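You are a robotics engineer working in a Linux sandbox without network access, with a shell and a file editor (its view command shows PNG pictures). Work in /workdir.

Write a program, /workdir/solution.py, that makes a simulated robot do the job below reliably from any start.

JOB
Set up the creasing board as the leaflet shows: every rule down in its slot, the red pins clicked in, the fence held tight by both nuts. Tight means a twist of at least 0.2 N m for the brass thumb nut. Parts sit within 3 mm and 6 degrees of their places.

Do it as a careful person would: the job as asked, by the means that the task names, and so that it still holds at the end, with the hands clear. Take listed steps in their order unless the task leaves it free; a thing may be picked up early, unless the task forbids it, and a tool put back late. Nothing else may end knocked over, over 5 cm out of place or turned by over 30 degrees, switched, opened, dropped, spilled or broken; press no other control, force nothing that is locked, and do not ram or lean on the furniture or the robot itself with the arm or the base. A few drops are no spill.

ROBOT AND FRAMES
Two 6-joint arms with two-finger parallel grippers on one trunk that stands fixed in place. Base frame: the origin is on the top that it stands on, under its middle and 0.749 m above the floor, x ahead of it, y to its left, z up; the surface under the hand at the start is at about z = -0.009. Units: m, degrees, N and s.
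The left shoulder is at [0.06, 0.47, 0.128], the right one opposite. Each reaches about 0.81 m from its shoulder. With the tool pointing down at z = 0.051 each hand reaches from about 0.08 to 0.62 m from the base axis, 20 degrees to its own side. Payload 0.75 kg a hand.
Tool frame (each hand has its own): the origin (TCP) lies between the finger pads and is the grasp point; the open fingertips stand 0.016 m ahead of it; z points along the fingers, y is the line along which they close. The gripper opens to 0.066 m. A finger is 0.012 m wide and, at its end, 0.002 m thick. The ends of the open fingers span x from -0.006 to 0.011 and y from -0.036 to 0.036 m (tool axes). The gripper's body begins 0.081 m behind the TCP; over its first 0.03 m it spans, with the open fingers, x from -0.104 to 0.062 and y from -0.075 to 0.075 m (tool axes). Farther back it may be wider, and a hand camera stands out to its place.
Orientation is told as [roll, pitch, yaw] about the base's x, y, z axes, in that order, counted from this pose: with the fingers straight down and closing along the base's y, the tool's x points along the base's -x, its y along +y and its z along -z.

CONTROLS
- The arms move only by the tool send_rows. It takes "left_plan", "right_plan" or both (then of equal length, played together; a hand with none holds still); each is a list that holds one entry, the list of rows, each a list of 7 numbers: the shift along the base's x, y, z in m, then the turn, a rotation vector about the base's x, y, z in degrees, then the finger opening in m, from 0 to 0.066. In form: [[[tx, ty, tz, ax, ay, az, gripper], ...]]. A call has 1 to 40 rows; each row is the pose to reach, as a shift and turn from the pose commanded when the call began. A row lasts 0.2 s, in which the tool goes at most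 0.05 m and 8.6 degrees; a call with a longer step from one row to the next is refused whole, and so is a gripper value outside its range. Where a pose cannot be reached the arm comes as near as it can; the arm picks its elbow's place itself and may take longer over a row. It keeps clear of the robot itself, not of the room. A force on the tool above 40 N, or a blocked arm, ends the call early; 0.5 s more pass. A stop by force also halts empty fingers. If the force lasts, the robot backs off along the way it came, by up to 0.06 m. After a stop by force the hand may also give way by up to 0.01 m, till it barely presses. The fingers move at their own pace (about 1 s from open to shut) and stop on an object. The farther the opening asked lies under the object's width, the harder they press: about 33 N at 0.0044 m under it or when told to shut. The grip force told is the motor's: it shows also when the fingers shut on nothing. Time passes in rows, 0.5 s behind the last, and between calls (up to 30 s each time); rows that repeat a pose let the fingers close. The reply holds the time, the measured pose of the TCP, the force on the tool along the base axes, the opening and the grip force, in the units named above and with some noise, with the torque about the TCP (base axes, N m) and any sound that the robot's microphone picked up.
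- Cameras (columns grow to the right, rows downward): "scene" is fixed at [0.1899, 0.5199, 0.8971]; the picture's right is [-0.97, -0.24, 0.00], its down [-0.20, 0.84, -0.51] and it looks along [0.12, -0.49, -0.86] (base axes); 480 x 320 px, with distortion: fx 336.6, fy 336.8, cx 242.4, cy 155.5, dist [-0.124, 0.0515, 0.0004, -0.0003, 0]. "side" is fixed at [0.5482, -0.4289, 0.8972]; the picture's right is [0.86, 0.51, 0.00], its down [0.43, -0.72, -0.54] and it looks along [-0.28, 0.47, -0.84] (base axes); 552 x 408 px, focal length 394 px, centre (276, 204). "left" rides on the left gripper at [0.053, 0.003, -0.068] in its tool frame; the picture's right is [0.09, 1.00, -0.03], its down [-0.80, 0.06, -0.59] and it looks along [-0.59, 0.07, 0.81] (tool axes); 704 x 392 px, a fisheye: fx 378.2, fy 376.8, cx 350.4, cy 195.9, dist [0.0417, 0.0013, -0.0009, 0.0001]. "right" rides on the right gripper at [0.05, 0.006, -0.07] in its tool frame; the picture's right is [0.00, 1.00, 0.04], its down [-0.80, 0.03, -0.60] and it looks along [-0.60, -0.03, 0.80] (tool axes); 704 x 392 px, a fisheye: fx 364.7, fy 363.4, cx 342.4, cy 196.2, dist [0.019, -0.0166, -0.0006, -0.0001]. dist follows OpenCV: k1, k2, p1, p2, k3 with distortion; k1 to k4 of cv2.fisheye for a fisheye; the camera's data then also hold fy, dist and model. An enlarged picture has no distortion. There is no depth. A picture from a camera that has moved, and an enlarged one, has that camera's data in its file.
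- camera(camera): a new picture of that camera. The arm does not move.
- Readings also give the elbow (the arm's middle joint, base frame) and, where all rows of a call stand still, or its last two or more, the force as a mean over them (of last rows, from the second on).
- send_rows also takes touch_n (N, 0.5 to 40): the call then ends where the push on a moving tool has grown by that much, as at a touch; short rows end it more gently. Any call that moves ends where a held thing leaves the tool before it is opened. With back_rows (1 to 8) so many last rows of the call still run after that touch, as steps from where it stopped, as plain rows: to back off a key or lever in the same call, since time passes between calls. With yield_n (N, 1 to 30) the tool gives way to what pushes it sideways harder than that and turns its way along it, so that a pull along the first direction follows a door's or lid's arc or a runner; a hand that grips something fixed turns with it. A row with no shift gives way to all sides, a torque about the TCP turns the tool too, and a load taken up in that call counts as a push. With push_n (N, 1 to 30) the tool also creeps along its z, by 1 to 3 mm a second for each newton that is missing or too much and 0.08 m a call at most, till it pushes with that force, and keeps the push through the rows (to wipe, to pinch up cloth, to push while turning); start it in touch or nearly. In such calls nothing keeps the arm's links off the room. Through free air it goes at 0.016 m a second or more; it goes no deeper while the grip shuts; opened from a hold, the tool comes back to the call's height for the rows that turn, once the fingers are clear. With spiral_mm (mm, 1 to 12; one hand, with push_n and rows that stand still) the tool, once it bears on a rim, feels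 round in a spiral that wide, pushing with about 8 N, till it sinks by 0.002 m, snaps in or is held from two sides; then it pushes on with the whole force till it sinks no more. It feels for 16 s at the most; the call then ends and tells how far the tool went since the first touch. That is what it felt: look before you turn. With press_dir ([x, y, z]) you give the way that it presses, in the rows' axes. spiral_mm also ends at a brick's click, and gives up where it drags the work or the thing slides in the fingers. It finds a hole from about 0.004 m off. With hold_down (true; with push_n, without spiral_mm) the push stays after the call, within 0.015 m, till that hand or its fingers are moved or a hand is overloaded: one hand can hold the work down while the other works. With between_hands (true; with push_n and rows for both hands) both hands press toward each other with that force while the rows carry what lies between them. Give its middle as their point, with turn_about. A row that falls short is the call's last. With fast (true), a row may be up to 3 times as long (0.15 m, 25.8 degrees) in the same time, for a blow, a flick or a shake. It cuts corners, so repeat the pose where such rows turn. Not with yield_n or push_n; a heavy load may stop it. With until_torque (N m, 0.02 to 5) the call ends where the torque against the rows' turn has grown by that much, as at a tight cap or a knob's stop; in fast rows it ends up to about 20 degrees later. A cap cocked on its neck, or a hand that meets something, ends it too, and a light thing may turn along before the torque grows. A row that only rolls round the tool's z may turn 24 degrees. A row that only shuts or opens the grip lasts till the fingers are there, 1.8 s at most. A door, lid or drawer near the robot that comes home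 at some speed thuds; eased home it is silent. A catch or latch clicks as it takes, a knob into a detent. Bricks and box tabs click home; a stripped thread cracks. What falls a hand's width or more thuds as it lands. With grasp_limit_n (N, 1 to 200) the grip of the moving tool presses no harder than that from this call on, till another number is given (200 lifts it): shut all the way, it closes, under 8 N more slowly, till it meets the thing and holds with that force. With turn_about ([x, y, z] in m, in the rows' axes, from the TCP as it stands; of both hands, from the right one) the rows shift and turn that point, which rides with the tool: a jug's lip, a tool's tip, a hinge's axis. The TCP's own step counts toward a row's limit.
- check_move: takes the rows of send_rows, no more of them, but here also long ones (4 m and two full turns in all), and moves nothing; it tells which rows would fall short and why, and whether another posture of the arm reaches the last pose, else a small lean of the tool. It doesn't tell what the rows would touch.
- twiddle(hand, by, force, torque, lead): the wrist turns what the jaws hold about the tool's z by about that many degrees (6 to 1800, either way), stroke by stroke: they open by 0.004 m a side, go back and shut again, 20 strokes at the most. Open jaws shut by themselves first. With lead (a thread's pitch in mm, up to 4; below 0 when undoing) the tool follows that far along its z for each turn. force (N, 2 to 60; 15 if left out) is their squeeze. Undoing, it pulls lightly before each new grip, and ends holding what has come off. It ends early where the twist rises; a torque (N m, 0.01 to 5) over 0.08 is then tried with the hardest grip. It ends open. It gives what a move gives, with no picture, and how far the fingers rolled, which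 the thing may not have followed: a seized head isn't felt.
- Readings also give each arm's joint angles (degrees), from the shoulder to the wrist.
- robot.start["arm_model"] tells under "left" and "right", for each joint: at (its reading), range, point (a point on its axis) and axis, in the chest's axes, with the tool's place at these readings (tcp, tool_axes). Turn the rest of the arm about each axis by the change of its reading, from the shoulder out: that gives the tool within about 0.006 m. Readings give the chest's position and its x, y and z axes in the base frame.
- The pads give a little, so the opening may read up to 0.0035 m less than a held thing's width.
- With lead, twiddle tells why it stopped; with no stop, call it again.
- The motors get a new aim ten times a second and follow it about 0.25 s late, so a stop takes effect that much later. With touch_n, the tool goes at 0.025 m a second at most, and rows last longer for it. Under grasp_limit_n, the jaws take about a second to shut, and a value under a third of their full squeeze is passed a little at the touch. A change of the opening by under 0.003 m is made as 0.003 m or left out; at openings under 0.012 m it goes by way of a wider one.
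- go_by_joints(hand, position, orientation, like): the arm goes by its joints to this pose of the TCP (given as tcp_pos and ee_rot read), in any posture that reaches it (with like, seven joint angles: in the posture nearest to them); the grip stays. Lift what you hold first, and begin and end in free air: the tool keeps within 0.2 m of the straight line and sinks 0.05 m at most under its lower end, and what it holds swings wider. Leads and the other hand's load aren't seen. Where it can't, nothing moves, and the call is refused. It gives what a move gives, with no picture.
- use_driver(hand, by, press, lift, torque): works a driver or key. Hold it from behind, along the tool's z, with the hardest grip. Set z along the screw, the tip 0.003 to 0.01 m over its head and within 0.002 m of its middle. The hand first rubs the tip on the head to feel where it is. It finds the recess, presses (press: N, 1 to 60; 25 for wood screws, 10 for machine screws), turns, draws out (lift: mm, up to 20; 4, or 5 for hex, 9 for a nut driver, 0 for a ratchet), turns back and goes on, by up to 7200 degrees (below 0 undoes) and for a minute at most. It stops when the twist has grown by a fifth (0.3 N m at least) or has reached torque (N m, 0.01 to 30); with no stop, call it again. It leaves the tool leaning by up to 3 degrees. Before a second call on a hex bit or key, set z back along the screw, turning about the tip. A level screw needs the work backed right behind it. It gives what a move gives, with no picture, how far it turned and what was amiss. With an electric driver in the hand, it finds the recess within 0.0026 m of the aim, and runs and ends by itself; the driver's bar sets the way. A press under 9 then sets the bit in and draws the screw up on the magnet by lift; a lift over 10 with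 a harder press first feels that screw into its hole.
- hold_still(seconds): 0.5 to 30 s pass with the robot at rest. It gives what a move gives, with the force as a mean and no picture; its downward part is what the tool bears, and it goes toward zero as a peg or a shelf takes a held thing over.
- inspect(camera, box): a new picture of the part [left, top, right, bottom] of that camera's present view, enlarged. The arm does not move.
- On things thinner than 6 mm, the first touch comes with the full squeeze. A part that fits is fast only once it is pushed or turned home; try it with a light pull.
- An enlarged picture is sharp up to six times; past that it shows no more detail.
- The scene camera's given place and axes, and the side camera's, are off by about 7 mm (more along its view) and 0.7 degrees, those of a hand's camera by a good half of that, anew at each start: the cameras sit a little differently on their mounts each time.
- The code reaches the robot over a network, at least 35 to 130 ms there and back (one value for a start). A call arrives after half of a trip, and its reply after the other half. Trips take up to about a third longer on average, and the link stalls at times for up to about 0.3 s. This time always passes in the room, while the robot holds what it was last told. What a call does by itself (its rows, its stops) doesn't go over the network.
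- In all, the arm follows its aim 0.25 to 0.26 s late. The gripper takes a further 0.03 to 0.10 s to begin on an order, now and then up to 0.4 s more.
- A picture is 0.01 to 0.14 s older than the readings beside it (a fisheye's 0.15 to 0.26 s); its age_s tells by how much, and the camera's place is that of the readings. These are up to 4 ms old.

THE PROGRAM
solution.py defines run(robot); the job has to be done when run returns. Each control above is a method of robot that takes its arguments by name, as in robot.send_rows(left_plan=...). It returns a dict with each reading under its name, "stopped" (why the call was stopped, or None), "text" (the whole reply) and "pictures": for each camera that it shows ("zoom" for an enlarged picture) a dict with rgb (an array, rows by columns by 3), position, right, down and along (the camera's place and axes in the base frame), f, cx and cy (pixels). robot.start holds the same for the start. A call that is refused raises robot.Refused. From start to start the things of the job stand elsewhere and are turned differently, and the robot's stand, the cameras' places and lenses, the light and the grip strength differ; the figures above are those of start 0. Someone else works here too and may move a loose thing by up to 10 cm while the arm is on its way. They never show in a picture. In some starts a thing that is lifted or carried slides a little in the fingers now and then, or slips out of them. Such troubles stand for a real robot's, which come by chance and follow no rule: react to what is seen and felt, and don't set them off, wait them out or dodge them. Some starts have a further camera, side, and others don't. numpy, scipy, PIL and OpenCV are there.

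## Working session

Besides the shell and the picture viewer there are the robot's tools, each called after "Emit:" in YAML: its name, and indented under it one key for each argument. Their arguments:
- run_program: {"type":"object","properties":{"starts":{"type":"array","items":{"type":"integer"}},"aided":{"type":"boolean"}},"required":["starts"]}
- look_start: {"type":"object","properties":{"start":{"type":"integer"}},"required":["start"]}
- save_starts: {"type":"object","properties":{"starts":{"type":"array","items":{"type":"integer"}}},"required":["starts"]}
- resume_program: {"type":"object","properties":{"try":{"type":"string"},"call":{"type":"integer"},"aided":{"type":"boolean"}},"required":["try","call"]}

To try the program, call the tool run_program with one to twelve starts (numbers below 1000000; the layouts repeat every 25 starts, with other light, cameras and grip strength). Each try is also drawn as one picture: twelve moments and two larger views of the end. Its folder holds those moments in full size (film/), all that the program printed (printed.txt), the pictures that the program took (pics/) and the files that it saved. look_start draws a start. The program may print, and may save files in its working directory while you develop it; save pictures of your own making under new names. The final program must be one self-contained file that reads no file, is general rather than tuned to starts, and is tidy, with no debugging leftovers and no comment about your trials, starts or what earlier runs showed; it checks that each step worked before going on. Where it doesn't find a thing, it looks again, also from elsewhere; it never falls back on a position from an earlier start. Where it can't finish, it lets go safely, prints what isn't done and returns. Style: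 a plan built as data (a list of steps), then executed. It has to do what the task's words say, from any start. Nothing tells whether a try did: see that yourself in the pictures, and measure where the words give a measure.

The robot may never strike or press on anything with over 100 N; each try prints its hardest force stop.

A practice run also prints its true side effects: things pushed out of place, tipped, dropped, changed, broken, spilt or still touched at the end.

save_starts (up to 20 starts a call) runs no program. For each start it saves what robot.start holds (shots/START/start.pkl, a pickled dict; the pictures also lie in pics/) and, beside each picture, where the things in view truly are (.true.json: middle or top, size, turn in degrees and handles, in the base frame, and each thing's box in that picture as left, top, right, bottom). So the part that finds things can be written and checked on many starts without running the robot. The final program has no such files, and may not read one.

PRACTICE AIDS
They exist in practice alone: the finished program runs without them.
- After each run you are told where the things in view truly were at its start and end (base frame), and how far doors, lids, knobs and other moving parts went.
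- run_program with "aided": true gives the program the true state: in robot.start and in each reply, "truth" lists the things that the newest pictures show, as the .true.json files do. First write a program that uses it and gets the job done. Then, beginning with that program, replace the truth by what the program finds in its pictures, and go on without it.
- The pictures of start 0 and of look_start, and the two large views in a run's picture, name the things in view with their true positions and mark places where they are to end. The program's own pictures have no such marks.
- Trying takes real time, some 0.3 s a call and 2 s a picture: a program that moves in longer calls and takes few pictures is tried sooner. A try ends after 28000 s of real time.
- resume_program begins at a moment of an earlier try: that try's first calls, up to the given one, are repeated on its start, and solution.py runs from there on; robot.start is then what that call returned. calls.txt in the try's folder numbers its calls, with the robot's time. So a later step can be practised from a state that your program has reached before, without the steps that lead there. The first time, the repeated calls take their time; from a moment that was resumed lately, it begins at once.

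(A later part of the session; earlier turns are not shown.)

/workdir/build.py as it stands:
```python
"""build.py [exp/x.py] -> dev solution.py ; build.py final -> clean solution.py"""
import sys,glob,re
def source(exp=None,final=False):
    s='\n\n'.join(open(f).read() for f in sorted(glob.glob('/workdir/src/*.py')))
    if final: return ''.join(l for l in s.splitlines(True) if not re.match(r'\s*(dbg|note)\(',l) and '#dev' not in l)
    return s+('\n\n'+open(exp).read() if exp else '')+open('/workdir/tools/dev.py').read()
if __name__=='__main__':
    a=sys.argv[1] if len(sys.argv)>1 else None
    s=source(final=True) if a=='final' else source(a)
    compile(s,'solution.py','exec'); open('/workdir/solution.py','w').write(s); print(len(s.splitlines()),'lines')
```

```bash
cd /workdir && cat src/10_geometry.py src/20_pictures.py src/40_board.py src/50_calibration.py
```

```text
"""Sets up the creasing board in the leaflet's order: rules, red pins, fence, thumb nuts.

Each arm is first calibrated from pictures of the board and of its own fingers. The plan, a list of
steps, is then carried out: every part is found, taken, set in its place and checked by camera.
Lengths are in metres and angles in degrees; a pose is a 4 x 4 matrix in the base frame.
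"""
import copy
import itertools
import time
from dataclasses import dataclass
from functools import cache

import cv2
import numpy as np
from numpy.linalg import inv, norm
from scipy import ndimage

MM = 0.001
X, Y, Z = np.eye(3)


class Trouble(Exception):
    """Something did not work; the step that raised it may be tried again."""


# ---------------------------------------------------------------------------------------- geometry

def mm(*values):
    return np.array(values, float) * MM


def first(option):
    return option[0]


def unit(vector):
    return vector / (norm(vector, axis=-1, keepdims=True) + 1e-12)


def wrap(angle, period=360.0):
    return (angle + period / 2) % period - period / 2


def shift(vector):
    pose = np.eye(4)
    pose[:3, 3] = vector
    return pose


def twist(motion):
    """The pose for a shift and a rotation vector."""
    pose = shift(motion[:3])
    pose[:3, :3] = cv2.Rodrigues(np.radians(motion[3:]))[0]
    return pose


def untwist(pose):
    return np.r_[pose[:3, 3], np.degrees(cv2.Rodrigues(pose[:3, :3])[0][:, 0])]


def turn(axis, angle):
    pose = np.eye(4)
    pose[:3, :3] = cv2.Rodrigues(np.radians(angle) * axis)[0]
    return pose


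def flat(origin, yaw):
    """An upright pose."""
    return shift(origin) @ turn(Z, yaw)


def lifted(pose, height):
    return shift(height * Z) @ pose


def heading(vector):
    return np.degrees(np.arctan2(vector[1], vector[0]))


def tilt(pose):
    return np.degrees(np.arccos(np.clip(pose[2, 2], -1, 1)))


def apply(pose, points):
    return np.asarray(points, float) @ pose[:3, :3].T + pose[:3, 3]


def difference(goal, pose):
    """The shift and the rotation vector, both in base axes, that take a pose to the goal."""
    return np.r_[goal[:3, 3] - pose[:3, 3], untwist(goal @ inv(pose))[3:]]


def corners(low, high):
    return np.array(list(itertools.product(*zip(low, high))), float)


# -------------------------------------------------------------------------------------- kinematics

DOWN = turn(Y, 180)
UPPER_ARM = np.array([0.06, 0.0, 0.3])
FOREARM = 0.3
HAND = 0.2
JOINT_LOW = np.array([-170, -60, 29, -120, 8, -170])
JOINT_HIGH = np.array([170, 68, 172, 120, 123, 170])


class Chain:
    """The nominal links of one arm."""

    def __init__(self, shoulder):
        self.shoulder = np.array(shoulder, float)

    def frames(self, joints):
        waist = flat(self.shoulder, joints[0])
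        upper = waist @ turn(Y, joints[1])
        elbow = upper @ shift(UPPER_ARM) @ turn(Y, joints[2] - 90)
        roll = elbow @ shift(FOREARM * X) @ turn(X, joints[3])
        wrist = roll @ turn(Y, joints[4])
        tool = wrist @ shift(HAND * X) @ turn(X, joints[5]) @ turn(Y, 90)
        return waist, upper, elbow, roll, wrist, tool

    def forward(self, joints):
        return self.frames(joints)[-1]

    def jacobian(self, joints):
        frames = self.frames(joints)
        axes = np.array([pose[:3, index] for pose, index in zip(frames, (2, 1, 1, 0, 1, 2))])
        levers = np.array([frames[-1][:3, 3] - pose[:3, 3] for pose in frames])
        return np.hstack([np.radians(np.cross(axes, levers)), axes]).T

    def inverse(self, pose):
        """Joint angles with the elbow up; a pose that is too far gives a straight elbow."""
        wrist = pose[:3, 3] - HAND * pose[:3, 2] - self.shoulder
        upper, crank = norm(UPPER_ARM), heading(UPPER_ARM[[2, 0]])
        cosine = (wrist @ wrist - upper ** 2 - FOREARM ** 2) / (2 * upper * FOREARM)
        bend = np.arccos(np.clip(cosine, -1, 1))
        rise = heading([norm(wrist[:2]), wrist[2]])
        rise += heading([upper + FOREARM * np.cos(bend), FOREARM * np.sin(bend)])
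        bend = np.degrees(bend)
        rest = turn(Y, rise - bend) @ turn(Z, -heading(wrist)) @ pose @ turn(Y, -90)
        return np.array([heading(wrist), 90 - crank - rise, bend + crank,
                         heading([-rest[2, 0], rest[1, 0]]),
                         np.degrees(np.arccos(np.clip(rest[0, 0], -1, 1))),
                         heading([rest[0, 2], rest[0, 1]])])
# ---------------------------------------------------------------------------------------- pictures

EDGE_NOISE = 0.5
BENCH_GREEN = 5.5


def woodiness(red, green, blue):
    return red - 0.8 * blue


def brightness(red, green, blue):
    return (red + green + blue) / 3


def excess(more, less):
    """How much one colour outweighs another, in percent, whatever the light."""
    return 100 * (more - less) / (more + less + 12)


def redness(red, green, blue):
    return excess(red, np.maximum(blue, 1.6 * green - 0.6 * blue))


def brassiness(red, green, blue):
    return excess(np.min([green, 2 * red - green, 3 * green - 1.2 * red], 0).clip(0), blue)


def blueness(red, green, blue):
    return excess(blue, np.maximum(red, (red + 3 * green) / 4))


def steeliness(red, green, blue):
    return -excess(red, blue)


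def greyness(red, green, blue):
    """High for what is neither green like the bench nor warm or blue like the other things."""
    return np.minimum(6 * (BENCH_GREEN - excess(green, (red + blue) / 2)), 3 * (20 - abs(excess(red, blue) + 3)))


def any_colour(red, green, blue):
    return 16 * np.sqrt(np.dstack([red, green, blue]) + 8)


def chroma(red, green, blue):
    return np.dstack([excess(green, red), excess(red, blue)])


def camera_pose(data):
    pose = shift(data["position"])
    left, _, right = np.linalg.svd(np.column_stack([data["right"], data["down"], data["along"]]))
    pose[:3, :3] = left @ right
    return pose


class Picture:
    """An enlarged (pinhole) picture, its true pose and the pixels that are not to be trusted."""

    def __init__(self, data, balance, pose, joints):
        self.rgb = np.float32(data["rgb"] * balance)
        self.focal = data["f"]
        self.centre = np.array([data["cx"] - 0.5, data["cy"] - 0.15])
        self.pose = pose
        self.joints = joints
        self.hidden = np.zeros(self.rgb.shape[:2], np.uint8)

    @property
    def eye(self):
        return self.pose[:3, 3]

    def project(self, points):
        local = apply(inv(self.pose), points)
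        return local[..., :2] / np.maximum(local[..., 2:], MM) * self.focal + self.centre

    def ray(self, pixel):
        return unit(self.pose[:3, :3] @ np.r_[(pixel - self.centre) / self.focal, 1])

    def silhouette(self, points, margin=0):
        mask = np.zeros_like(self.hidden)
        hull = cv2.convexHull(np.clip(self.project(points), -3e4, 3e4).round().astype(np.int32))
        cv2.fillConvexPoly(mask, hull, 1)
        if margin:
            cv2.polylines(mask, [hull], True, 1, 2 * margin)
        return mask

    def without(self, solids, margin=3):
        """The same picture with these convex solids hidden as well."""
        picture = copy.copy(self)
        picture.hidden = np.max([self.hidden] + [self.silhouette(solid, margin) for solid in solids], 0)
        return picture

    def channel(self, shade):
        return shade(*cv2.split(cv2.GaussianBlur(self.rgb, (0, 0), 0.7)))

    def read(self, image, pixels):
        """An image's values at a grid of pixels, and which of the pixels are in view."""
        pixels = np.clip(pixels, -9, 9e3).astype(np.float32)
        values = cv2.remap(image, pixels, None, cv2.INTER_LINEAR, borderMode=cv2.BORDER_REPLICATE)
        return values, cv2.remap(self.hidden, pixels, None, cv2.INTER_NEAREST, borderValue=1) == 0

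    def sample(self, points):
        return self.read(self.rgb, self.project(points))


def grid(low, high, cell):
    """Points of a level plane; the first index runs along x."""
    x, y = np.meshgrid(np.arange(low[0], high[0], cell), np.arange(low[1], high[1], cell), indexing="ij")
    return np.stack([x, y, 0 * x], -1)


def segment(start, end, bright_side, count):
    """Edge samples; each row holds a point, the edge's direction and the way to its brighter side."""
    points = start + (end - start) * (np.arange(count)[:, None] + 0.5) / count
    return np.hstack([points, np.tile(np.r_[unit(end - start), bright_side], (count, 1))])


def ring(centre, radius, outward, count):
    angles = np.arange(count) * 2 * np.pi / count
    spokes = np.c_[np.cos(angles), np.sin(angles), 0 * angles]
    return np.hstack([centre + radius * spokes, np.cross(Z, spokes), outward * spokes])


def trace(picture, image, pose, edges, reach):
    """Looks for the edges within reach (pixels) of where the pose puts them.

    Gives, for each sample in view, its offset (NaN if there is no edge) and how the sample's pixel
    moves across the edge as the pose is twisted.
    """
    points, tangents, sides = edges[:, :3], edges[:, 3:6], edges[:, 6:]

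    def drift(directions):
        return (picture.project(apply(pose, points + 1e-5 * directions)) - pixels) / 1e-5

    pixels = picture.project(apply(pose, points))
    along = unit(drift(tangents))
    across = along[:, ::-1] * [-1, 1]
    across *= np.sign((drift(sides) * across).sum(1, keepdims=True))
    steps = np.arange(-reach - 1, reach + 1.01, 0.5)
    probes = (pixels[:, None, None] + steps[:, None, None] * across[:, None, None]
              + np.array([[-1.0], [0.0], [1.0]]) * along[:, None, None])
    values, seen = picture.read(image, probes.reshape(len(edges), -1, 2))
    in_view = seen.all(1)
    profiles = values.reshape(*probes.shape[:3], -1).mean(2)
    rises = profiles[:, 2:] - profiles[:, :-2]
    rises = rises[..., 0] if image.ndim == 2 else norm(rises, axis=2)
    peak = 1 + rises[:, 1:-1].argmax(1)
    before, top, after = (rises[np.arange(len(peak)), peak + k] for k in (-1, 0, 1))
    offsets = steps[1 + peak] + 0.25 * (before - after) / np.minimum(before - 2 * top + after, -1e-6)
    offsets[(top < 2.0) | (top < before) | (top < after)] = np.nan
    slopes = np.stack([(drift(axis) * across).sum(1) for axis in (X, Y, Z)], 1)
    return offsets[in_view], np.hstack([slopes, np.radians(np.cross(points, slopes))])[in_view]


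@dataclass
class Fit:
    pose: np.ndarray
    information: np.ndarray
    matched: int
    support: float


def fit_edges(pictures, shade, model, guess, leeway, reaches, start=None):
    """The pose, within about the leeway of the guess, at which a model's edges meet the pictures' edges.

    model(eye) gives the edges that are seen from that point of the model's own frame.
    """
    images = [picture.channel(shade) for picture in pictures]
    prior = np.diag(leeway ** -2)
    pose = guess if start is None else start
    for reach in reaches:
        traces = [trace(picture, image, pose, model(apply(inv(pose), picture.eye)), reach)
                  for picture, image in zip(pictures, images)]
        offsets, slopes = (np.concatenate(part) for part in zip(*traces))
        in_view, found = len(offsets), np.isfinite(offsets)
        offsets, slopes = offsets[found], slopes[found]
        pull = prior @ untwist(inv(guess) @ pose)
        step = np.zeros(6)
        for scale in reach / np.array([2, 3, 4, 6, 6, 6]):
            misses = offsets - slopes @ step
            weighted = slopes.T / (1 + (misses / scale) ** 2) ** 2 / max(EDGE_NOISE, scale) ** 2
            information = weighted @ slopes
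            step = np.linalg.solve(information + prior, weighted @ offsets - pull)
        pose = pose @ twist(step)
    matched = int((abs(misses) < 1.0).sum())
    return Fit(pose, information, matched, matched / max(in_view, 1))


def edge_map(picture):
    """For each pixel, the doubled direction of the edge there, of length 1 if the edge is distinct."""
    image = picture.channel(any_colour)
    dx, dy = (cv2.Sobel(image, cv2.CV_32F, *order) for order in ((1, 0), (0, 1)))
    strength = (dx * dx + dy * dy).sum(2)
    doubled = np.dstack([(dx * dx - dy * dy).sum(2), 2 * (dx * dy).sum(2)])
    return doubled / (cv2.dilate(strength, np.ones((5, 5))) + 6 * np.median(strength))[..., None]


def likeliest(pictures, model, guess, leeway):
    """Samples poses round the guess, ever more narrowly, for the one whose edges the pictures show best."""
    random = np.random.default_rng(0)
    maps = [edge_map(picture) for picture in pictures]
    best = np.zeros((1, 6))
    for narrowing, blur in ((1.3, 4.0), (0.4, 2.5), (0.15, 1.5), (0.06, 1.0)):
        motions = best[random.integers(len(best), size=1200)] + narrowing * leeway * random.normal(size=(1200, 6))
        poses = guess @ np.array([twist(motion) for motion in motions])
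        scores = 0
        for picture, directions in zip(pictures, maps):
            edges = model(apply(inv(guess @ twist(best[0])), picture.eye))
            pixels, ahead = (picture.project(points @ poses[:, :3, :3].transpose(0, 2, 1) + poses[:, None, :3, 3])
                             for points in (edges[:, :3], edges[:, :3] + 1e-4 * edges[:, 3:6]))
            u, v = np.moveaxis(unit(ahead - pixels), -1, 0)
            found, seen = picture.read(cv2.GaussianBlur(directions, (0, 0), blur), pixels)
            scores += blur * ((found[..., 0] * (v * v - u * u) - 2 * found[..., 1] * u * v) * seen).mean(1)
        best = motions[np.argsort(0.004 * ((motions / leeway) ** 2).sum(1) - scores)[:25]]
    return guess @ twist(best[0])


def spread(level, height, tip, yaw):
    """How far a pose may be off: in millimetres level and in height, in degrees of tip and of yaw."""
    return np.r_[mm(level, level, height), tip, tip, yaw]
# ------------------------------------------------------------------- the board and the rule holder

BOARD_HALF = mm(135, 125, 0)
BOARD_HEIGHT = 0.018
CHAMFER = 0.00115
PIN_HOLES = [mm(-115, 20, 0), mm(-115, -60, 0)]
STUDS = [mm(-60, 102, 0), mm(60, 102, 0)]
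STUD_HEIGHT = 0.027
LONG, MEDIUM, SHORT = 0.144, 0.090, 0.034
SLOTS = ([(LONG, flat(mm(0, y, 0), 0)) for y in (30, -70)]
         + [(MEDIUM, flat(mm(x, -20, 0), 90)) for x in (-75, 75)]
         + [(SHORT, flat(mm(x, y, 0), 90)) for x in (-75, 75) for y in (54, -94)])
HOLDER_HALF = mm(90, 85, 0)
HOLDER_HEIGHT = 0.016
HOLDER_SLOTS = [(length, flat(mm(x, y, 0), 0)) for length, x, y in (
    (LONG, 0, 68), (LONG, 0, 34), (MEDIUM, -30, 0), (MEDIUM, 30, -34),
    (SHORT, 60, 0), (SHORT, -60, -34), (SHORT, -40, -68), (SHORT, 40, -68))]
WORK_AREA = (-0.12, -0.62), (0.80, 0.66)


def block_edges(eye, half, step, height=None):
    """The outline of a block whose top is centred on the origin; given its height, with the near foot."""
    edges = [np.zeros((0, 9))]
    for normal in (X, Y, -X, -Y):
        middle, span = normal * half, 0.94 * np.cross(Z, normal) * half
        if eye @ normal > norm(middle):
            if height is None:
                continue
            middle = middle - height * Z
        edges.append(segment(middle - span, middle + span, -normal, max(int(2 * norm(span) / step), 6)))
    return np.vstack(edges)


def board_edges(eye):
    edges = [ring(hole - CHAMFER * Z, 0.0031, 1, 12) for hole in PIN_HOLES]
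    for length, slot in SLOTS:
        along, across, _, middle = slot[:3].T
        middle = middle - CHAMFER * Z
        for side in (-1, 1):
            wall, span = middle + side * 0.0012 * across, (length / 2 - 0.0016) * along
            end = middle + side * (length / 2 + 0.0004) * along
            edges += [segment(wall - span, wall + span, side * across, int(length / 0.007) + 3),
                      segment(end - MM * across, end + MM * across, side * along, 1)]
    edges = np.vstack(edges)
    sight = eye - edges[:, :3]
    edges = edges[(sight * edges[:, 6:]).sum(1) < 0.75 * sight[:, 2]]
    return np.vstack([edges, block_edges(eye, BOARD_HALF, 0.009)])


def holder_edges(eye):
    return block_edges(eye, HOLDER_HALF, 0.006, HOLDER_HEIGHT)


def is_wood(colours):
    red, green, blue = np.moveaxis(colours + 5, -1, 0)
    return (red > 1.25 * blue) & (red > green) & (green > 1.03 * blue) & (green > 0.45 * red)


def match_wooden(picture, height, half, lines, area=WORK_AREA):
    """The likeliest pose of a wooden block with dark lines, (length, pose) each, on its top."""
    cell = 0.003
    points = grid(*area, cell / 2) + height * Z
    colours, seen = picture.sample(points)
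    wood = cv2.morphologyEx((is_wood(colours) & seen).astype(np.uint8), cv2.MORPH_CLOSE, np.ones((11, 11)))
    ground = cv2.morphologyEx(colours[..., 0], cv2.MORPH_CLOSE, np.ones((11, 11)))
    dark = np.clip(3 * (ground - colours[..., 0]) / (ground + 20) - 0.3, 0, 1) * wood
    cues = np.dstack([(2.0 * wood - 1) * seen, cv2.GaussianBlur(dark, (0, 0), 2.5)]).astype(np.float32)[::2, ::2]
    size = int(norm(half) / cell) + 5
    around = grid([-size] * 2, [size + 1] * 2, 1) * cell
    beyond = (abs(around) - half)[..., :2].max(-1)
    marks = sum((abs(apply(inv(pose), around)) <= [length / 2, cell, 1]).all(-1) for length, pose in lines)
    template = np.dstack([0.2 * (beyond < 0) - np.sign(beyond) * (abs(beyond) < 0.012), 10.0 * marks])
    best = (-np.inf, None)
    for yaw in range(0, 360, 4):
        turned = cv2.warpAffine(template.astype(np.float32), cv2.getRotationMatrix2D((size, size), yaw, 1), None)
        _, score, _, (column, row) = cv2.minMaxLoc(cv2.matchTemplate(cues, turned, cv2.TM_CCORR))
        if score > best[0]:
            best = score, flat(points[2 * (row + size), 2 * (column + size)], yaw)
    return best[1]


def find_board(picture, height, leeway):
    """The board's fit in a picture that may show it anywhere, or None."""
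    guess = match_wooden(picture, height, BOARD_HALF, SLOTS)
    fits = [fit_edges([picture], woodiness, board_edges, guess @ flip, leeway, (18, 12, 8, 5, 3, 2.5))
            for flip in (np.eye(4), flat(mm(0, -40, 0), 180))]
    best = max(fits, key=lambda fit: fit.matched)
    dbg('find_board', [(f.matched, round(f.support, 2)) for f in fits], best.pose[:3, 3] * 1000, heading(best.pose[:3, 0]), tilt(best.pose))
    return best if best.matched > 130 and best.support > 0.85 else None


@dataclass(eq=False)
class Block:
    """A slotted wooden block. Its frame lies in the middle of its top."""
    name: str
    half: np.ndarray
    slots: list
    edges: object
    pose: np.ndarray = None

    def distance(self, points):
        """About how far the nearest of the points lies outside the block's outline."""
        return (abs(apply(inv(self.pose), points)) - self.half)[:, :2].max(1).min()

    def top(self):
        return apply(self.pose, corners(-self.half, self.half))
# ------------------------------------------------------------------------------------- calibration

ERROR_SPREAD = np.r_[mm(5, 5, 5), 0.3, 0.3, 0.3, 0.7, 0.5, 0.5, 3, 3, 3, mm(3, 3, 7), 0.5, 0.5, 0.5]
ERROR_PROBE = 0.01
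# Hand poses counted along the way from the shoulder to the board: back, aside, height, yaw, lean, roll.
CALIBRATION_VIEWS = [(0.26, 0.10, 0.13, -20, -28, 0), (0.20, -0.08, 0.24, 20, -15, 0),
                     (0.08, 0.00, 0.24, 60, 15, 20), (0.04, 0.00, 0.14, 150, 0, 0),
                     (0.00, -0.04, 0.11, 80, 0, 0), (0.03, 0.00, 0.11, 0, 0, 0),
                     (0.08, 0.00, 0.24, -60, 15, -20), (0.04, 0.00, 0.14, -150, 0, 0),
                     (0.00, 0.04, 0.11, -80, 0, 0)]


class Calibration:
    """Least squares for the errors of the arms (stand, joint zeros, camera bracket) and the board's pose."""

    def __init__(self, arms, board):
        self.arms = arms
        self.prior = np.r_[np.zeros(18 * len(arms)), board[:3, 3], heading(board[:3, 0])]
        self.scale = np.r_[np.tile(ERROR_SPREAD, len(arms)), 0.1, 0.1, 0.05, 20]
        self.state = self.prior.copy()
        self.sightings = []

    def board(self, state=None):
        state = self.state if state is None else state
        return flat(state[-4:-1], state[-1])

    def add(self, arm, picture, fit, fingers=False):
        floor = spread(0.1, 0.1, 0.15, 0.15) if fingers else spread(0.15, 0.15, 0.05, 0.05)
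        covariance = inv(fit.information + np.diag(spread(50, 50, 20, 20) ** -2)) + np.diag(floor ** 2)
        root, seen = inv(np.linalg.cholesky(covariance)), inv(fit.pose) @ picture.pose
        own, joints = 18 * self.arms.index(arm) + np.arange(18), picture.joints

        def residual(state):
            tool = np.eye(4) if fingers else inv(arm.tool_at(joints, state[own])) @ self.board(state)
            return root @ untwist(seen @ inv(arm.bracket(state[own])) @ tool)

        self.sightings.append((residual, np.r_[own, -4:0]))
        return self.solve()

    def solve(self):
        """Updates the arms and tells how badly the worst sighting fits, in standard deviations."""
        probes = np.diag(self.scale * ERROR_PROBE)
        for _ in range(3):
            normal, gradient, worst = np.eye(len(self.state)), (self.state - self.prior) / self.scale, 0.0
            for residual, columns in self.sightings:
                value = residual(self.state)
                slopes = np.zeros((6, len(self.state)))
                for column in columns:
                    slopes[:, column] = (residual(self.state + probes[column])
                                         - residual(self.state - probes[column])) / (2 * ERROR_PROBE)
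                normal += slopes.T @ slopes
                gradient += slopes.T @ value
                worst = max(worst, norm(value))
            self.state = self.state - self.scale * np.linalg.solve(normal, gradient)
        for arm, errors in zip(self.arms, self.state[:-4].reshape(-1, 18)):
            arm.errors = errors
        return worst


def first_sight_of_board(arm):
    for x, y, yaw in ((0.30, 0.12, 0), (0.26, 0.04, -60), (0.34, 0.10, -150), (0.30, 0.28, 0)):
        arm.move(hand([x, y * arm.mirror, 0.28], yaw * arm.mirror))
        picture = arm.look()
        fit = find_board(picture, BOARD_HEIGHT, spread(30, 30, 6, 6))
        if fit:
            return picture, fit
    raise Trouble(f"the {arm.side} camera does not find the board")


def calibration_poses(arm, board):
    bearing = board[:3, 3] - arm.chain.shoulder
    over = flat(arm.chain.shoulder * [1, 1, 0], heading(bearing)) @ shift(min(norm(bearing[:2]) - 0.03, 0.52) * X)
    side = arm.mirror
    for back, aside, height, yaw, lean, roll in CALIBRATION_VIEWS:
        position = apply(over, [-back, aside * side, board[2, 3] + height])
        position[0] = np.clip(position[0], 0.21, 0.36)
        pose = hand(position, heading(bearing) + yaw * side, lean, roll * side)
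        if arm.reaches(pose):
            yield pose


def calibrate(arms):
    """Calibrates both arms and gives the board's pose."""
    calibration = None
    for arm in arms:
        picture, fit = first_sight_of_board(arm)
        arm.measure_stiction()
        calibration = calibration or Calibration(arms, fit.pose)
        calibration.add(arm, picture, fit)
        for pose in calibration_poses(arm, calibration.board()):
            arm.move(pose)
            picture = arm.look(calibration.board()[:3, 3], 0.19)
            fit = fit_edges([picture], woodiness, board_edges, calibration.board(), spread(15, 15, 3, 3), (16, 10, 5, 3, 2.5))
            dbg('view', arm.side, fit.matched, fit.support, six(untwist(inv(calibration.board()) @ fit.pose)))
            if fit.support < 0.85 or fit.matched < 50:
                fit = find_board(picture, calibration.board()[2, 3], spread(30, 30, 6, 6))
            if fit and calibration.add(arm, picture, fit) > 9:
                raise Trouble("the board moved while the arms were being calibrated")
        for opening in (0.03, OPEN):
            arm.grip(opening)
            picture = arm.look(arm.pose[:3, 3], 0.06)
            picture.hidden[:] = 0
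            fit = fit_edges([picture], brightness, lambda eye: finger_edges(arm.width), picture.pose @ inv(arm.bracket()),
                            spread(2, 2, 1, 1), (12, 8, 4, 2.5))
            dbg('fingers', arm.side, fit.matched, fit.support, six(untwist(arm.bracket() @ inv(picture.pose) @ fit.pose)))
            if fit.support > 0.6:
                w = calibration.add(arm, picture, fit, fingers=True)
                dbg('worst', w)
        dbg('errors', six(arm.errors[:6]), arm.errors[6:12], six(arm.errors[12:]), calibration.state[-4:] * [1000, 1000, 1000, 1])
        arm.finger_margin = 3
        arm.move(shift(0.08 * Z) @ arm.pose)
        arm.park()
    note(errors=[a.errors for a in arms], board=calibration.board(), mounts=[a.mount for a in arms])
    return calibration.board()
```

```bash
cd /workdir; ls tools exp runs | head -120
```

```text
exp:
base.py
cal.py
close.py
desc.py
flat.py
fn.py
pfn.py
rule.py
survey.py
tight.py

runs:
003_start5
004_start3
005_start3
007_start1
007_start20
007_start3
008_start2
009_start14
010_start14
011_start14
012_start16
013_start0
013_start14
013_start2
013_start3
013_start4
013_start5
014_start10
014_start17
014_start5
015_start9
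016_start14
017_start10
017_start17
017_start19
018_start13
018_start19
018_start3
019_start1
019_start19
020_start0
020_start13
020_start14
020_start2
020_start22
020_start5
021_start13
022_start14
023_start14
024_start14
025_start0
025_start15
025_start19
025_start21
026_start0
027_start0
028_start1
028_start10
028_start13
028_start14
028_start15
028_start2
028_start21
028_start6

tools:
_e.py
_t.py
_t2.py
_t3.py
_t4.py
aims.py
am.py
base.py
bfit.py
cam.py
dev.py
ed.py
jj.py
m.py
offline.py
resume.py
rp.py
show.py
shw.py
tr.py
tru.py
```

```bash
cd /workdir && grep -v creep runs/028_start14/dbg.txt | tail -n 120 | cut -c1-170 | head -70; cat tools/rp.py; cat tools/_t2.py; cat tools/_t3.py
```

```text
 989 stroke right 3 105 400.43 False 0 [-0.34 -0.26  3.94] [ -9.4 -15.3  -1.7]
 994 hover 86 0.96 [ 0.4   0.04 -0.04  0.05  0.03 -0.07]
1004 close 25.30 [-1.17 -0.04 -3.71 -0.15 -0.04  0.09]
1005 stroke right 1 135 265.43 False 0 [-0.07 -0.17  3.54] [-5.9 -9.3 -0.6]
1010 hover 87 0.97 [ 0.23 -0.42 -0.35 -0.05  0.01 -0.17]
1025 close 25.30 [ 0.11 -0.15 -1.12 -0.14 -0.01 -0.02]
1026 stroke right 3 105 160.43 False 0 [-0.36 -0.11  2.97] [ -9.9 -15.5  -5.9]
1031 hover 89 0.99 [ 0.63 -0.28  0.14  0.08  0.03  0.34]
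1040 close 25.30 [-1.25 -0.06 -1.76  0.18 -0.28 -0.33]
1041 stroke right 1 135 25.43 False 0 [-0.46 -0.17  3.09] [ -8.9 -15.    0.7]
1046 hover 84 0.93 [ 0.73  0.58 -0.37 -0.05 -0.16  0.06]
1059 close 25.30 [-0.9  -0.41 -1.74  0.03 -0.22 -0.29]
1079 stroke right 0 300 -274.57 False 0 [0.11 0.42 2.06] [-6.7 -8.5 -6.6]
1084 hover 86 0.96 [ 0.19 -1.01 -0.24  0.01  0.04  0.58]
1099 close 25.30 [-1.67 -0.3  -3.92  0.08  0.01 -0.86]
1106 stroke right 3 105 -379.57 False 0 [-0.55 -0.19  1.86] [-10.8 -17.5  -2. ]
1111 hover 85 0.94 [ 0.93  0.64 -0.37 -0.03 -0.1   1.23]
1123 close 25.30 [-0.01 -0.44 -2.62  0.08 -0.03 -0.31]
1143 stroke right 0 300 -679.57 False 0 [-0.09  0.27  0.51] [11.5 14.8  2.2]
1149 hover 84 0.93 [ 0.23 -0.03 -0.14 -0.07 -0.06  0.55]
1155 close 25.30 [-0.22 -0.22  0.46  0.17  0.39  0.01]
1164    turn 135.00 0.33 25.30
1164 stroke right 0 300 -814.57 True 0 [ 0.01 -0.73  0.09] [-3.1 -4.9 -0.4]
1169 hover 82 0.91 [0.05 0.33 0.08 0.07 0.11 3.27]
1182 close 25.30 [-0.91 -0.28 -2.04 -0.02 -0.01  0.01]
1183    wring 0.27 25.30 [-0.12 -0.36 -0.74  0.1   0.18  1.69] [4.8 5.8 7.9]
1184    wring 0.34 25.30 [ 0.   -0.49 -0.53 -0.23 -0.09  2.38] [8.6 8.9 8.9]
1185    wring 0.34 25.30 [-0.08 -0.64 -0.25  0.01 -0.34  2.33] [4.6 4.7 8.8]
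1186    wring 0.37 25.30 [-0.01 -0.7  -0.14 -0.15 -0.48  2.63] [-2.7 -4.6  4.2]
1187    wring 0.41 25.30 [-0.11 -0.68 -0.2   0.14 -0.44  2.46] [7.  7.8 8.3]
1188    wring 0.40 25.60 [-0.01 -0.63 -0.29 -0.13 -0.41  2.53] [5.2 5.4 9. ]
1189    wring 0.40 25.60 [-0.09 -0.74 -0.09  0.15 -0.53  2.47] [5.  4.7 8.3]
1190    wring 0.25 25.60 [-0.01 -0.75 -0.09 -0.07 -0.62  2.32] [-5.3 -7.1  3.3]
1191    wring 0.39 25.60 [-0.09 -0.54 -0.51  0.12 -0.39  2.49] [0.1 0.1 8.1]
1192    wring 0.41 25.90 [-0.02 -0.54 -0.51 -0.04 -0.45  2.69] [0.8 1.4 7.6]
1192 stroke right 1 30 -814.57 True 1 [-0.83 -1.61 -0.76] [0.8 1.4 7.6]
1197 hover 87 0.97 [ 0.77  1.52  0.51  0.13  0.14 11.42]
1211 close 25.30 [-0.8   0.03 -2.77 -0.15 -0.17  0.08]
1212    wring 0.29 25.30 [ 0.16 -0.69 -0.26 -0.08 -0.18  2.03] [2.2 2.  4.5]
1213    wring 0.33 25.30 [ 0.02 -0.86  0.07  0.3  -0.45  1.88] [ 8.3 10.   8. ]
1214    wring 0.37 25.30 [ 0.06 -0.62 -0.42  0.19  0.07  2.45] [5.  5.8 8.9]
1215    wring 0.41 25.30 [ 0.07 -0.74 -0.19  0.17 -0.17  2.57] [2.3 1.2 6.1]
1216    wring 0.42 25.30 [ 0.09 -0.76 -0.15  0.1  -0.23  2.8 ] [8.6 9.6 7.2]
1216 stroke right 1 30 -814.57 True 2 [-0.02  0.11 -0.49] [8.6 9.6 7.2]
1222 track board 56 1.00 [-0.13 -0.42 -0.17  0.    0.02 -0.07]
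1226 stereo thumb nut [1.68 1.38 0.76] 0.83 [408.28 -10.06  36.12] tilt 0.62
1226 height thumb nut 0.03
1226 STEP thumb nut
1228 leads thumb nut [(0.31, array([ 130.66, -314.68,    5.22]))]
1232 stereo thumb nut [1.83 1.5  0.85] 0.94 [ 131.28 -316.7     1.53] tilt 0.57
1232 height thumb nut inf
1232 leg 38.69 right 0 [ 40. -20.   7.]
1234 hover 0 0.00 [ 0.  0. -0.  0.  0.  0.]
1234 TROUBLE the thumb nut is no longer where it was
1241 track board 66 1.00 [ 0.01  0.36  0.13 -0.    0.01 -0.03]
1250 leads thumb nut []
1252 leads thumb nut [(0.25, array([ 414.34, -539.5 ,    5.22]))]
1256 stereo thumb nut [0.68 0.62 0.58] 0.22 [ 414.9  -525.43   20.44] tilt 3.38
1258 leads thumb nut []
1260 leads thumb nut [(0.46, array([ 384.1 , -580.39,    5.22])), (0.15, array([ 153.32, -363.55,    5.22]))]
1264 stereo thumb nut [1.74 1.45 0.76] 0.84 [ 152.84 -364.08    1.2 ] tilt 0.67
1264 height thumb nut inf
1264 TROUBLE no hand can get at the thumb nut
1271 track board 90 1.00 [ 0.09 -0.12 -0.13 -0.01  0.    0.  ]
1277 stereo thumb nut [1.83 1.54 0.53] 0.91 [ 152.4  -364.11    0.91] tilt 0.30
1277 height thumb nut inf
1277 TROUBLE no hand can get at the thumb nut
1284 track board 68 1.00 [ 0.05  0.01 -0.05 -0.    0.   -0.  ]
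1290 stereo thumb nut [1.72 1.42 0.77] 0.84 [ 152.76 -364.14    1.12] tilt 0.30
1290 height thumb nut inf
"""from rp import * : loads src/* into this namespace; Replay(run) fake robot"""
import sys,glob,pickle,os
sys.path.insert(0,'/workdir'); sys.path.insert(0,'/workdir/tools')
if os.path.exists('/workdir/v/a.png'): os.remove('/workdir/v/a.png')
from build import source
from m import mont,plot
ECHO=True
_s=source(os.environ.get('EXP')).replace("_run = globals().get('experiment') or run","_run = globals().get('experiment') or globals().get('run')"); open('/tmp/sol.py','w').write(_s)
exec(compile(_s,'/tmp/sol.py','exec'))
def rdir(r): return r if os.path.isdir(r) else sorted(glob.glob(f'/workdir/runs/*{r}'))[-1]
def img(r,n):
    return cv2.imread(picmap(r)[n])[:,:,::-1].copy()
import functools
@functools.cache
def picmap(r):
    fs=sorted((f for f in glob.glob(f'{rdir(r)}/pics/*.png') if '/000_' not in f),key=lambda f:int(os.path.basename(f).split('_')[0]))
    return dict(zip([i for i,l in enumerate(log(r)) if i and l[2].get('pictures')],fs))
@functools.cache
def log(r): return pickle.load(open(rdir(r)+'/log.pkl','rb'))
def notes(r): return pickle.load(open(rdir(r)+'/notes.pkl','rb'))
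class End(BaseException): pass
class Replay:
    class Refused(Exception): pass
    def __init__(s,r): s.d=rdir(r); s.log=log(r); s.start=s.log[0][2]; s.n=0
    def __getattr__(s,name):
        def f(**k):
            s.n+=1
            if s.n>=len(s.log) or s.log[s.n][0]!=name: raise End(f'replay ends at {s.n}: {name}')
            r=dict(s.log[s.n][2])
            if 'refused' in r: raise s.Refused(r['refused'])
            r['pictures']={n:dict(p,rgb=img(s.d,s.n)) for n,p in r['pictures'].items()}
            return r
        return f
time.sleep=lambda s:None
def u8(a): return np.ascontiguousarray(np.clip(a,0,255).astype(np.uint8))
def gray(a,lo=None,hi=None):
    a=np.asarray(a,float); lo=a.min() if lo is None else lo; hi=a.max() if hi is None else hi
    return np.repeat(u8((a-lo)/(hi-lo+1e-9)*255)[...,None],3,2)
def dots(im,uv,col=(255,0,255),r=1):
    for p in np.reshape(uv,(-1,2)):
        if abs(p).max()<5000: cv2.circle(im,(int(round(p[0]*16)),int(round(p[1]*16))),int(r*16),col,-1,cv2.LINE_AA,4)
    return im
def up(a): return np.ascontiguousarray(a[::-1,::-1])
class Run:
    """calibrated access to the pictures of a run"""
    def __init__(s,r,cal=None):
        s.r=r; s.L=log(r); s.R=Replay(r); s.N=notes(r); c=[n for n in notes(cal or r) if 'errors' in n][-1]
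        if cal: s.R.start=log(cal)[0][2]
        s.A={h:Arm(s.R,h) for h in('left','right')}; s.board=c['board']; s.n0=0 if cal else c['n']; s.table=s.board[2,3]-0.018
        for a,e in zip(s.A.values(),c['errors']): a.errors=e; a.finger_margin=3
        for a,b in zip(s.A.values(),([n['balance'] for n in s.N if 'balance' in n] or [[np.ones(3),np.ones(3)]])[-1]): a.balance=b
        s.pics=[n for n in picmap(r) if n>s.n0]
    def at(s,n):
        while 'left_tcp_pos' not in s.L[n][2]: n-=1
        for a in s.A.values(): a.read(s.L[n][2])
    def pic(s,n):
        s.at(n); s.R.n=n-1; s.arm=s.A[s.L[n][1]['camera']]; return s.arm.look()
def crop(p,P,half,size=260,pts=None,im=None):
    """crop round world point P, half in metres; pts: world points to mark"""
    c=p.project(P); k=size/2/(half*p.focal/apply(inv(p.pose),P)[2]); M=np.array([[k,0,size/2-k*c[0]],[0,k,size/2-k*c[1]]])
    o=cv2.warpAffine(u8(p.rgb) if im is None else im,M,(size,size),flags=cv2.INTER_CUBIC)
    if pts is not None: dots(o,(p.project(pts)-c)*k+size/2)
    return o
def moves(r):
    """(n, side, q before, q after, aim rows) for every send_rows, from the log alone"""
    L=log(r); A={h:Arm(Replay(r),h) for h in('left','right')}; C={}; out=[]
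    for n,(name,k,rep) in enumerate(L):
        if 'left_tcp_pos' not in rep: continue
        for h,a in A.items():
            q0=a.joints; a.read(rep)
            if name=='go_by_joints' and k['hand']==h: o=k['orientation']; C[h]=hand(k['position'],o[2],o[1],o[0])
            elif name=='send_rows' and h+'_plan' in k and h in C:
                aims=[a.chain.inverse(C[h])]
                for row in k[h+'_plan'][0]:
                    P=twist(np.r_[0,0,0,row[3:6]])@C[h]; P[:3,3]=C[h][:3,3]+row[:3]; aims.append(a.chain.inverse(P))
                C[h]=P
                if rep['stopped'] or len(k)>1 and set(k)-{h+'_plan','grasp_limit_n'}: del C[h]
                else: out.append((n,h,q0,a.joints,np.array(aims)))
            elif name=='twiddle' and k['hand']==h: C.pop(h,0)
    return out
from rp import *
import sys
r=sys.argv[1]; L=log(r); last=None
for n in range(int(sys.argv[2]),min(len(L),int(sys.argv[3])+1)):
    t=L[n][2].get('truth')
    if t and L[n][2].get('pictures'):
        B=[x for x in t if x['name']=='creasing board']; N=[x for x in t if 'nut' in x['name'] and x['centre'][2]>0.025]
        if B and N:
            s=' '.join(f"{[round(v*1000,1) for v in x['centre']]} rel {wrap(x['yaw']-B[0]['yaw']):.1f} t{x['tilt']}" for x in N)+f" board {B[0]['centre']} {B[0]['yaw']}"
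            if s!=last: print(n,s)
            last=s
print(N[0]); print([L[n][2].get('left_gripper_force') for n in range(1360,1375)])
from rp import *
def bench_of(R):
    b=Bench(R.R); b.arms=list(R.A.values()); b.board.pose=R.board; b.table=R.table
    f=[n for n in R.N if 'foot' in n][0]; b.leaflet_foot=f['foot']
    ns=[n for n in R.pics if n<=f['n']][-2:]; ps=[]
    for n in ns:
        p=R.pic(n); ps.append(p); r,g,bl=b.bench_colour(p); R.arm.balance[1]*=1+(BENCH_GREEN-excess(g,(r+bl)/2))/48
        r,g,bl=b.bench_colour(R.pic(n)); print(n,R.arm.balance,r,g,bl,excess(g,(r+bl)/2))
    b.map_leaflet(ps); print('foot diff',np.abs(b.leaflet_foot-f['foot']).round(3).max(), (b.leaflet_foot!=f['foot']).mean())
    return b
if __name__=='__main__':
  for r in ('025_start15','025_start19','025_start21'): bench_of(Run(r))
  R=Run('025_start0'); b=bench_of(R); k=RULES[LONG]; ims=[]
  for n in (93,95,111,121,123):
    p=R.pic(n); ims.append(up(gray(p.channel(greyness),-10,40)))
    if n>100: leads(b,p,k); leads(b,p,RULES[MEDIUM]); leads(b,p,RULES[SHORT])
  ps=[R.pic(93),R.pic(95)]; t=time.time(); P=pose_from_stereo(ps,k,mm(338,285,6),R.table); print(time.time()-t)
  ims.append(up(dots(u8(ps[0].rgb),ps[0].project(k.at(P)[0]),r=3)))
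  mont(ims,3,'/workdir/v/a.png',0.6)
```

```bash
cd /workdir && for s in 21 10 15 6 1 13 2; do echo "== $s"; grep -E "TROUBLE|STEP" runs/028_start$s/dbg.txt | awk '{printf "%s | ", $0} END {print ""}' | sed 's/STEP //g; s/ rule//g'; grep -E "wring|stroke.* True| turn " runs/028_start$s/dbg.txt | awk '/wring/ {printf "%s(%s) ", $3, $4; next} /turn/ {printf "turn%s:%s ", $3,$4; next} {print "->", $1,$3,$4,$7,$8}' | sed 's/(25.[0-3]0)//g'; done
```

```text
== 21
  68 long |  131 long |  200 medium |  245 medium |  291 short |  338 short |  386 short |  430 short |  496 red pin |  591 red pin |  684 fence |  805 thumb nut | 1478 thumb nut | 
turn15.00:0.25 -> 1393 left 5 True 0
0.12 0.25 0.31 0.31 0.23(25.60) -> 1414 left 3 True 0
0.23 0.22 0.30 0.33 0.33 0.32 0.34 0.32(25.40) 0.33(25.40) 0.19(25.40) 0.24(25.40) 0.21 0.16(24.80) -> 1444 left 3 True 1
0.21 0.26 0.32 0.39 0.40(25.40) 0.34(25.60) -> 1468 left 3 True 2
turn75.00:0.25 -> 1746 left 0 True 0
0.27 0.29 0.36 0.32 0.30(25.40) 0.39(25.60) -> 1768 left 0 True 1
0.29 0.40 0.39 0.39 0.42(25.40) 0.40 0.42(25.40) 0.42(25.60) -> 1796 left 0 True 2
== 10
  68 long |  120 long |  202 TROUBLE no loose long is to be seen |  255 medium |  308 medium |  357 short |  407 short |  503 short |  565 short |  614 red pin |  624 TROUBLE the red pin is no longer where it was |  731 red pin |  829 fence |  947 thumb nut | 1595 thumb nut | 
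turn75:-0.06 -> 1222 right 5 True 0
0.05 0.05 0.03 -0.02 0.05 0.04 0.03 0.01 0.06 0.02 0.06 0.04 0.04 turn90.00:0.23 -> 1502 right 5 True 0
0.28 0.36 0.37(25.50) -> 1522 right 1 True 1
0.23(25.50) turn15.00:0.18 -> 1559 right 5 True 1
0.32 0.33 0.37 0.42(25.50) -> 1583 right 1 True 2
turn15.00:0.07 -> 1809 left 0 True 0
0.05 0.04 0.04 0.04 0.04 0.07 0.04 0.01 0.07 0.06 0.08 0.01 0.02 turn30.00:0.21 -> 1936 left 0 True 0
0.20 0.25(25.50) -> 1959 left 0 True 0
0.24 0.29 0.43(25.50) -> 1981 left 0 True 0
0.28 0.30 0.36 0.32 0.38(25.50) -> 2013 left 0 True 0
0.25 0.27 0.35(25.50) -> 2035 left 0 True 0
0.29 0.44 0.46(25.50) -> 2058 left 0 True 1
0.29 0.36 0.47(25.50) -> 2080 left 0 True 2
== 15
  68 long |  115 long |  163 medium |  209 medium |  257 short |  304 short |  355 short |  418 short |  464 red pin |  474 TROUBLE the red pin is no longer where it was |  585 red pin |  679 fence |  761 thumb nut | 1452 thumb nut | 
turn15.00:0.29 -> 1322 right 5 True 0
0.04 0.02 0.06 -0.00 0.04 0.05 0.08 0.07 0.08 0.03 0.08 0.01 -0.03 turn60.00:0.24 -> 1393 right 5 True 0
0.29 0.37 0.38 0.41 0.38(25.50) 0.38(25.50) 0.40(25.50) 0.32(25.80) -> 1417 right 3 True 1
0.29 0.36 0.39 0.34(25.50) 0.35(25.50) 0.36(25.80) -> 1442 right 3 True 2
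turn75.00:0.27 -> 1773 left 0 True 0
0.28 0.31 0.41 0.40 0.42 0.44 -> 1798 left 0 True 1
0.36 0.37 0.43 0.42 -> 1821 left 0 True 2
== 6
  78 long |  123 long |  168 medium |  213 medium |  257 short |  304 short |  351 short |  396 short |  441 red pin |  533 red pin |  628 fence |  651 TROUBLE the left arm: stopped in row 3 (left hand): the force on the tool passed its limit at 40 N (the readings are from after the stop); the commanded pose is now the measured one |  709 thumb nut | 1270 thumb nut | 
turn45.00:0.18 -> 1199 left 3 True 0
0.22 0.33 0.41 0.29 0.27(25.40) 0.34(25.40) 0.30(25.40) 0.21(24.80) 0.19(24.80) 0.33(24.50) 0.33(24.50) 0.36(24.50) 0.42(24.50) -> 1228 left 1 True 1
0.25 0.33 0.36 0.39(25.40) 0.44 0.35(25.40) 0.44(25.40) 0.36(25.40) 0.31(25.40) 0.12 0.08(24.80) 0.20(24.80) 0.27(24.50) -> 1260 left 1 True 2
turn75.00:0.29 -> 1546 left 0 True 0
0.24 0.34 0.34(25.40) 0.38(25.40) 0.43(25.40) 0.40(25.40) -> 1568 left 0 True 1
0.24 0.31(25.40) 0.35(25.40) 0.37(25.40) 0.41(25.40) 0.41(25.70) -> 1594 left 0 True 2
== 1
  68 long |  113 long |  159 medium |  205 medium |  267 short |  343 TROUBLE the right arm: stopped in row 5 (right hand): the held thing left the tool; the commanded pose is now the measured one |  477 short |  539 short |  583 short |  632 red pin |  723 red pin |  817 fence |  914 thumb nut | 1504 thumb nut | 
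turn90.00:0.29 -> 1449 right 3 True 0
0.28 0.29 0.34(25.50) 0.37(25.50) 0.39(25.50) 0.36(25.50) 0.32(25.50) 0.33(25.50) 0.25(25.50) 0.40(25.50) 0.42(25.90) -> 1474 right 1 True 1
0.32(25.50) 0.47(25.50) 0.59(25.50) -> 1494 right 1 True 2
turn90.00:0.26 -> 1780 left 0 True 0
0.26 0.35 0.34 0.39(25.50) 0.35(25.50) 0.40 0.35(25.50) 0.39(25.50) 0.32(25.50) 0.44(25.90) -> 1806 left 0 True 1
0.27 0.36(25.50) 0.41(25.50) 0.45(25.50) -> 1826 left 0 True 2
== 13
  74 long |  123 long |  168 medium |  214 medium |  262 short |  306 short |  351 short |  396 short |  443 red pin |  536 red pin |  547 TROUBLE the red pin is no longer where it was |  660 fence |  908 TROUBLE the fence does not go into its place | 1037 thumb nut | 1358 thumb nut | 
turn90.00:0.31 -> 1306 left 0 True 0
0.25 0.32 0.38 0.43 0.47 -> 1327 left 0 True 1
0.28 0.44 0.47 -> 1348 left 0 True 2
turn75.00:0.38 -> 1623 left 0 True 0
0.28 0.41 0.44 -> 1642 left 0 True 1
0.26 0.37 0.41 0.40 0.51 0.44 -> 1666 left 0 True 2
== 2
  68 long |  383 long |  426 medium |  472 medium |  584 short |  672 short |  717 short |  762 short |  807 red pin |  909 red pin | 1011 fence | 1127 thumb nut | 1418 thumb nut | 
turn60.00:0.22 -> 1361 right 0 True 0
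0.35 0.30 0.38 0.39 0.41 0.41 -> 1384 right 0 True 1
0.25 0.25 0.30 0.32 0.34 0.37 0.38(25.40) 0.41 0.42(25.40) -> 1408 right 0 True 2
turn90.00:0.27 -> 1658 left 0 True 0
0.33 0.34 0.28 0.39 0.35 0.42 0.43 -> 1680 left 0 True 1
0.24 0.37 0.45 0.49(25.40) -> 1700 left 0 True 2
```

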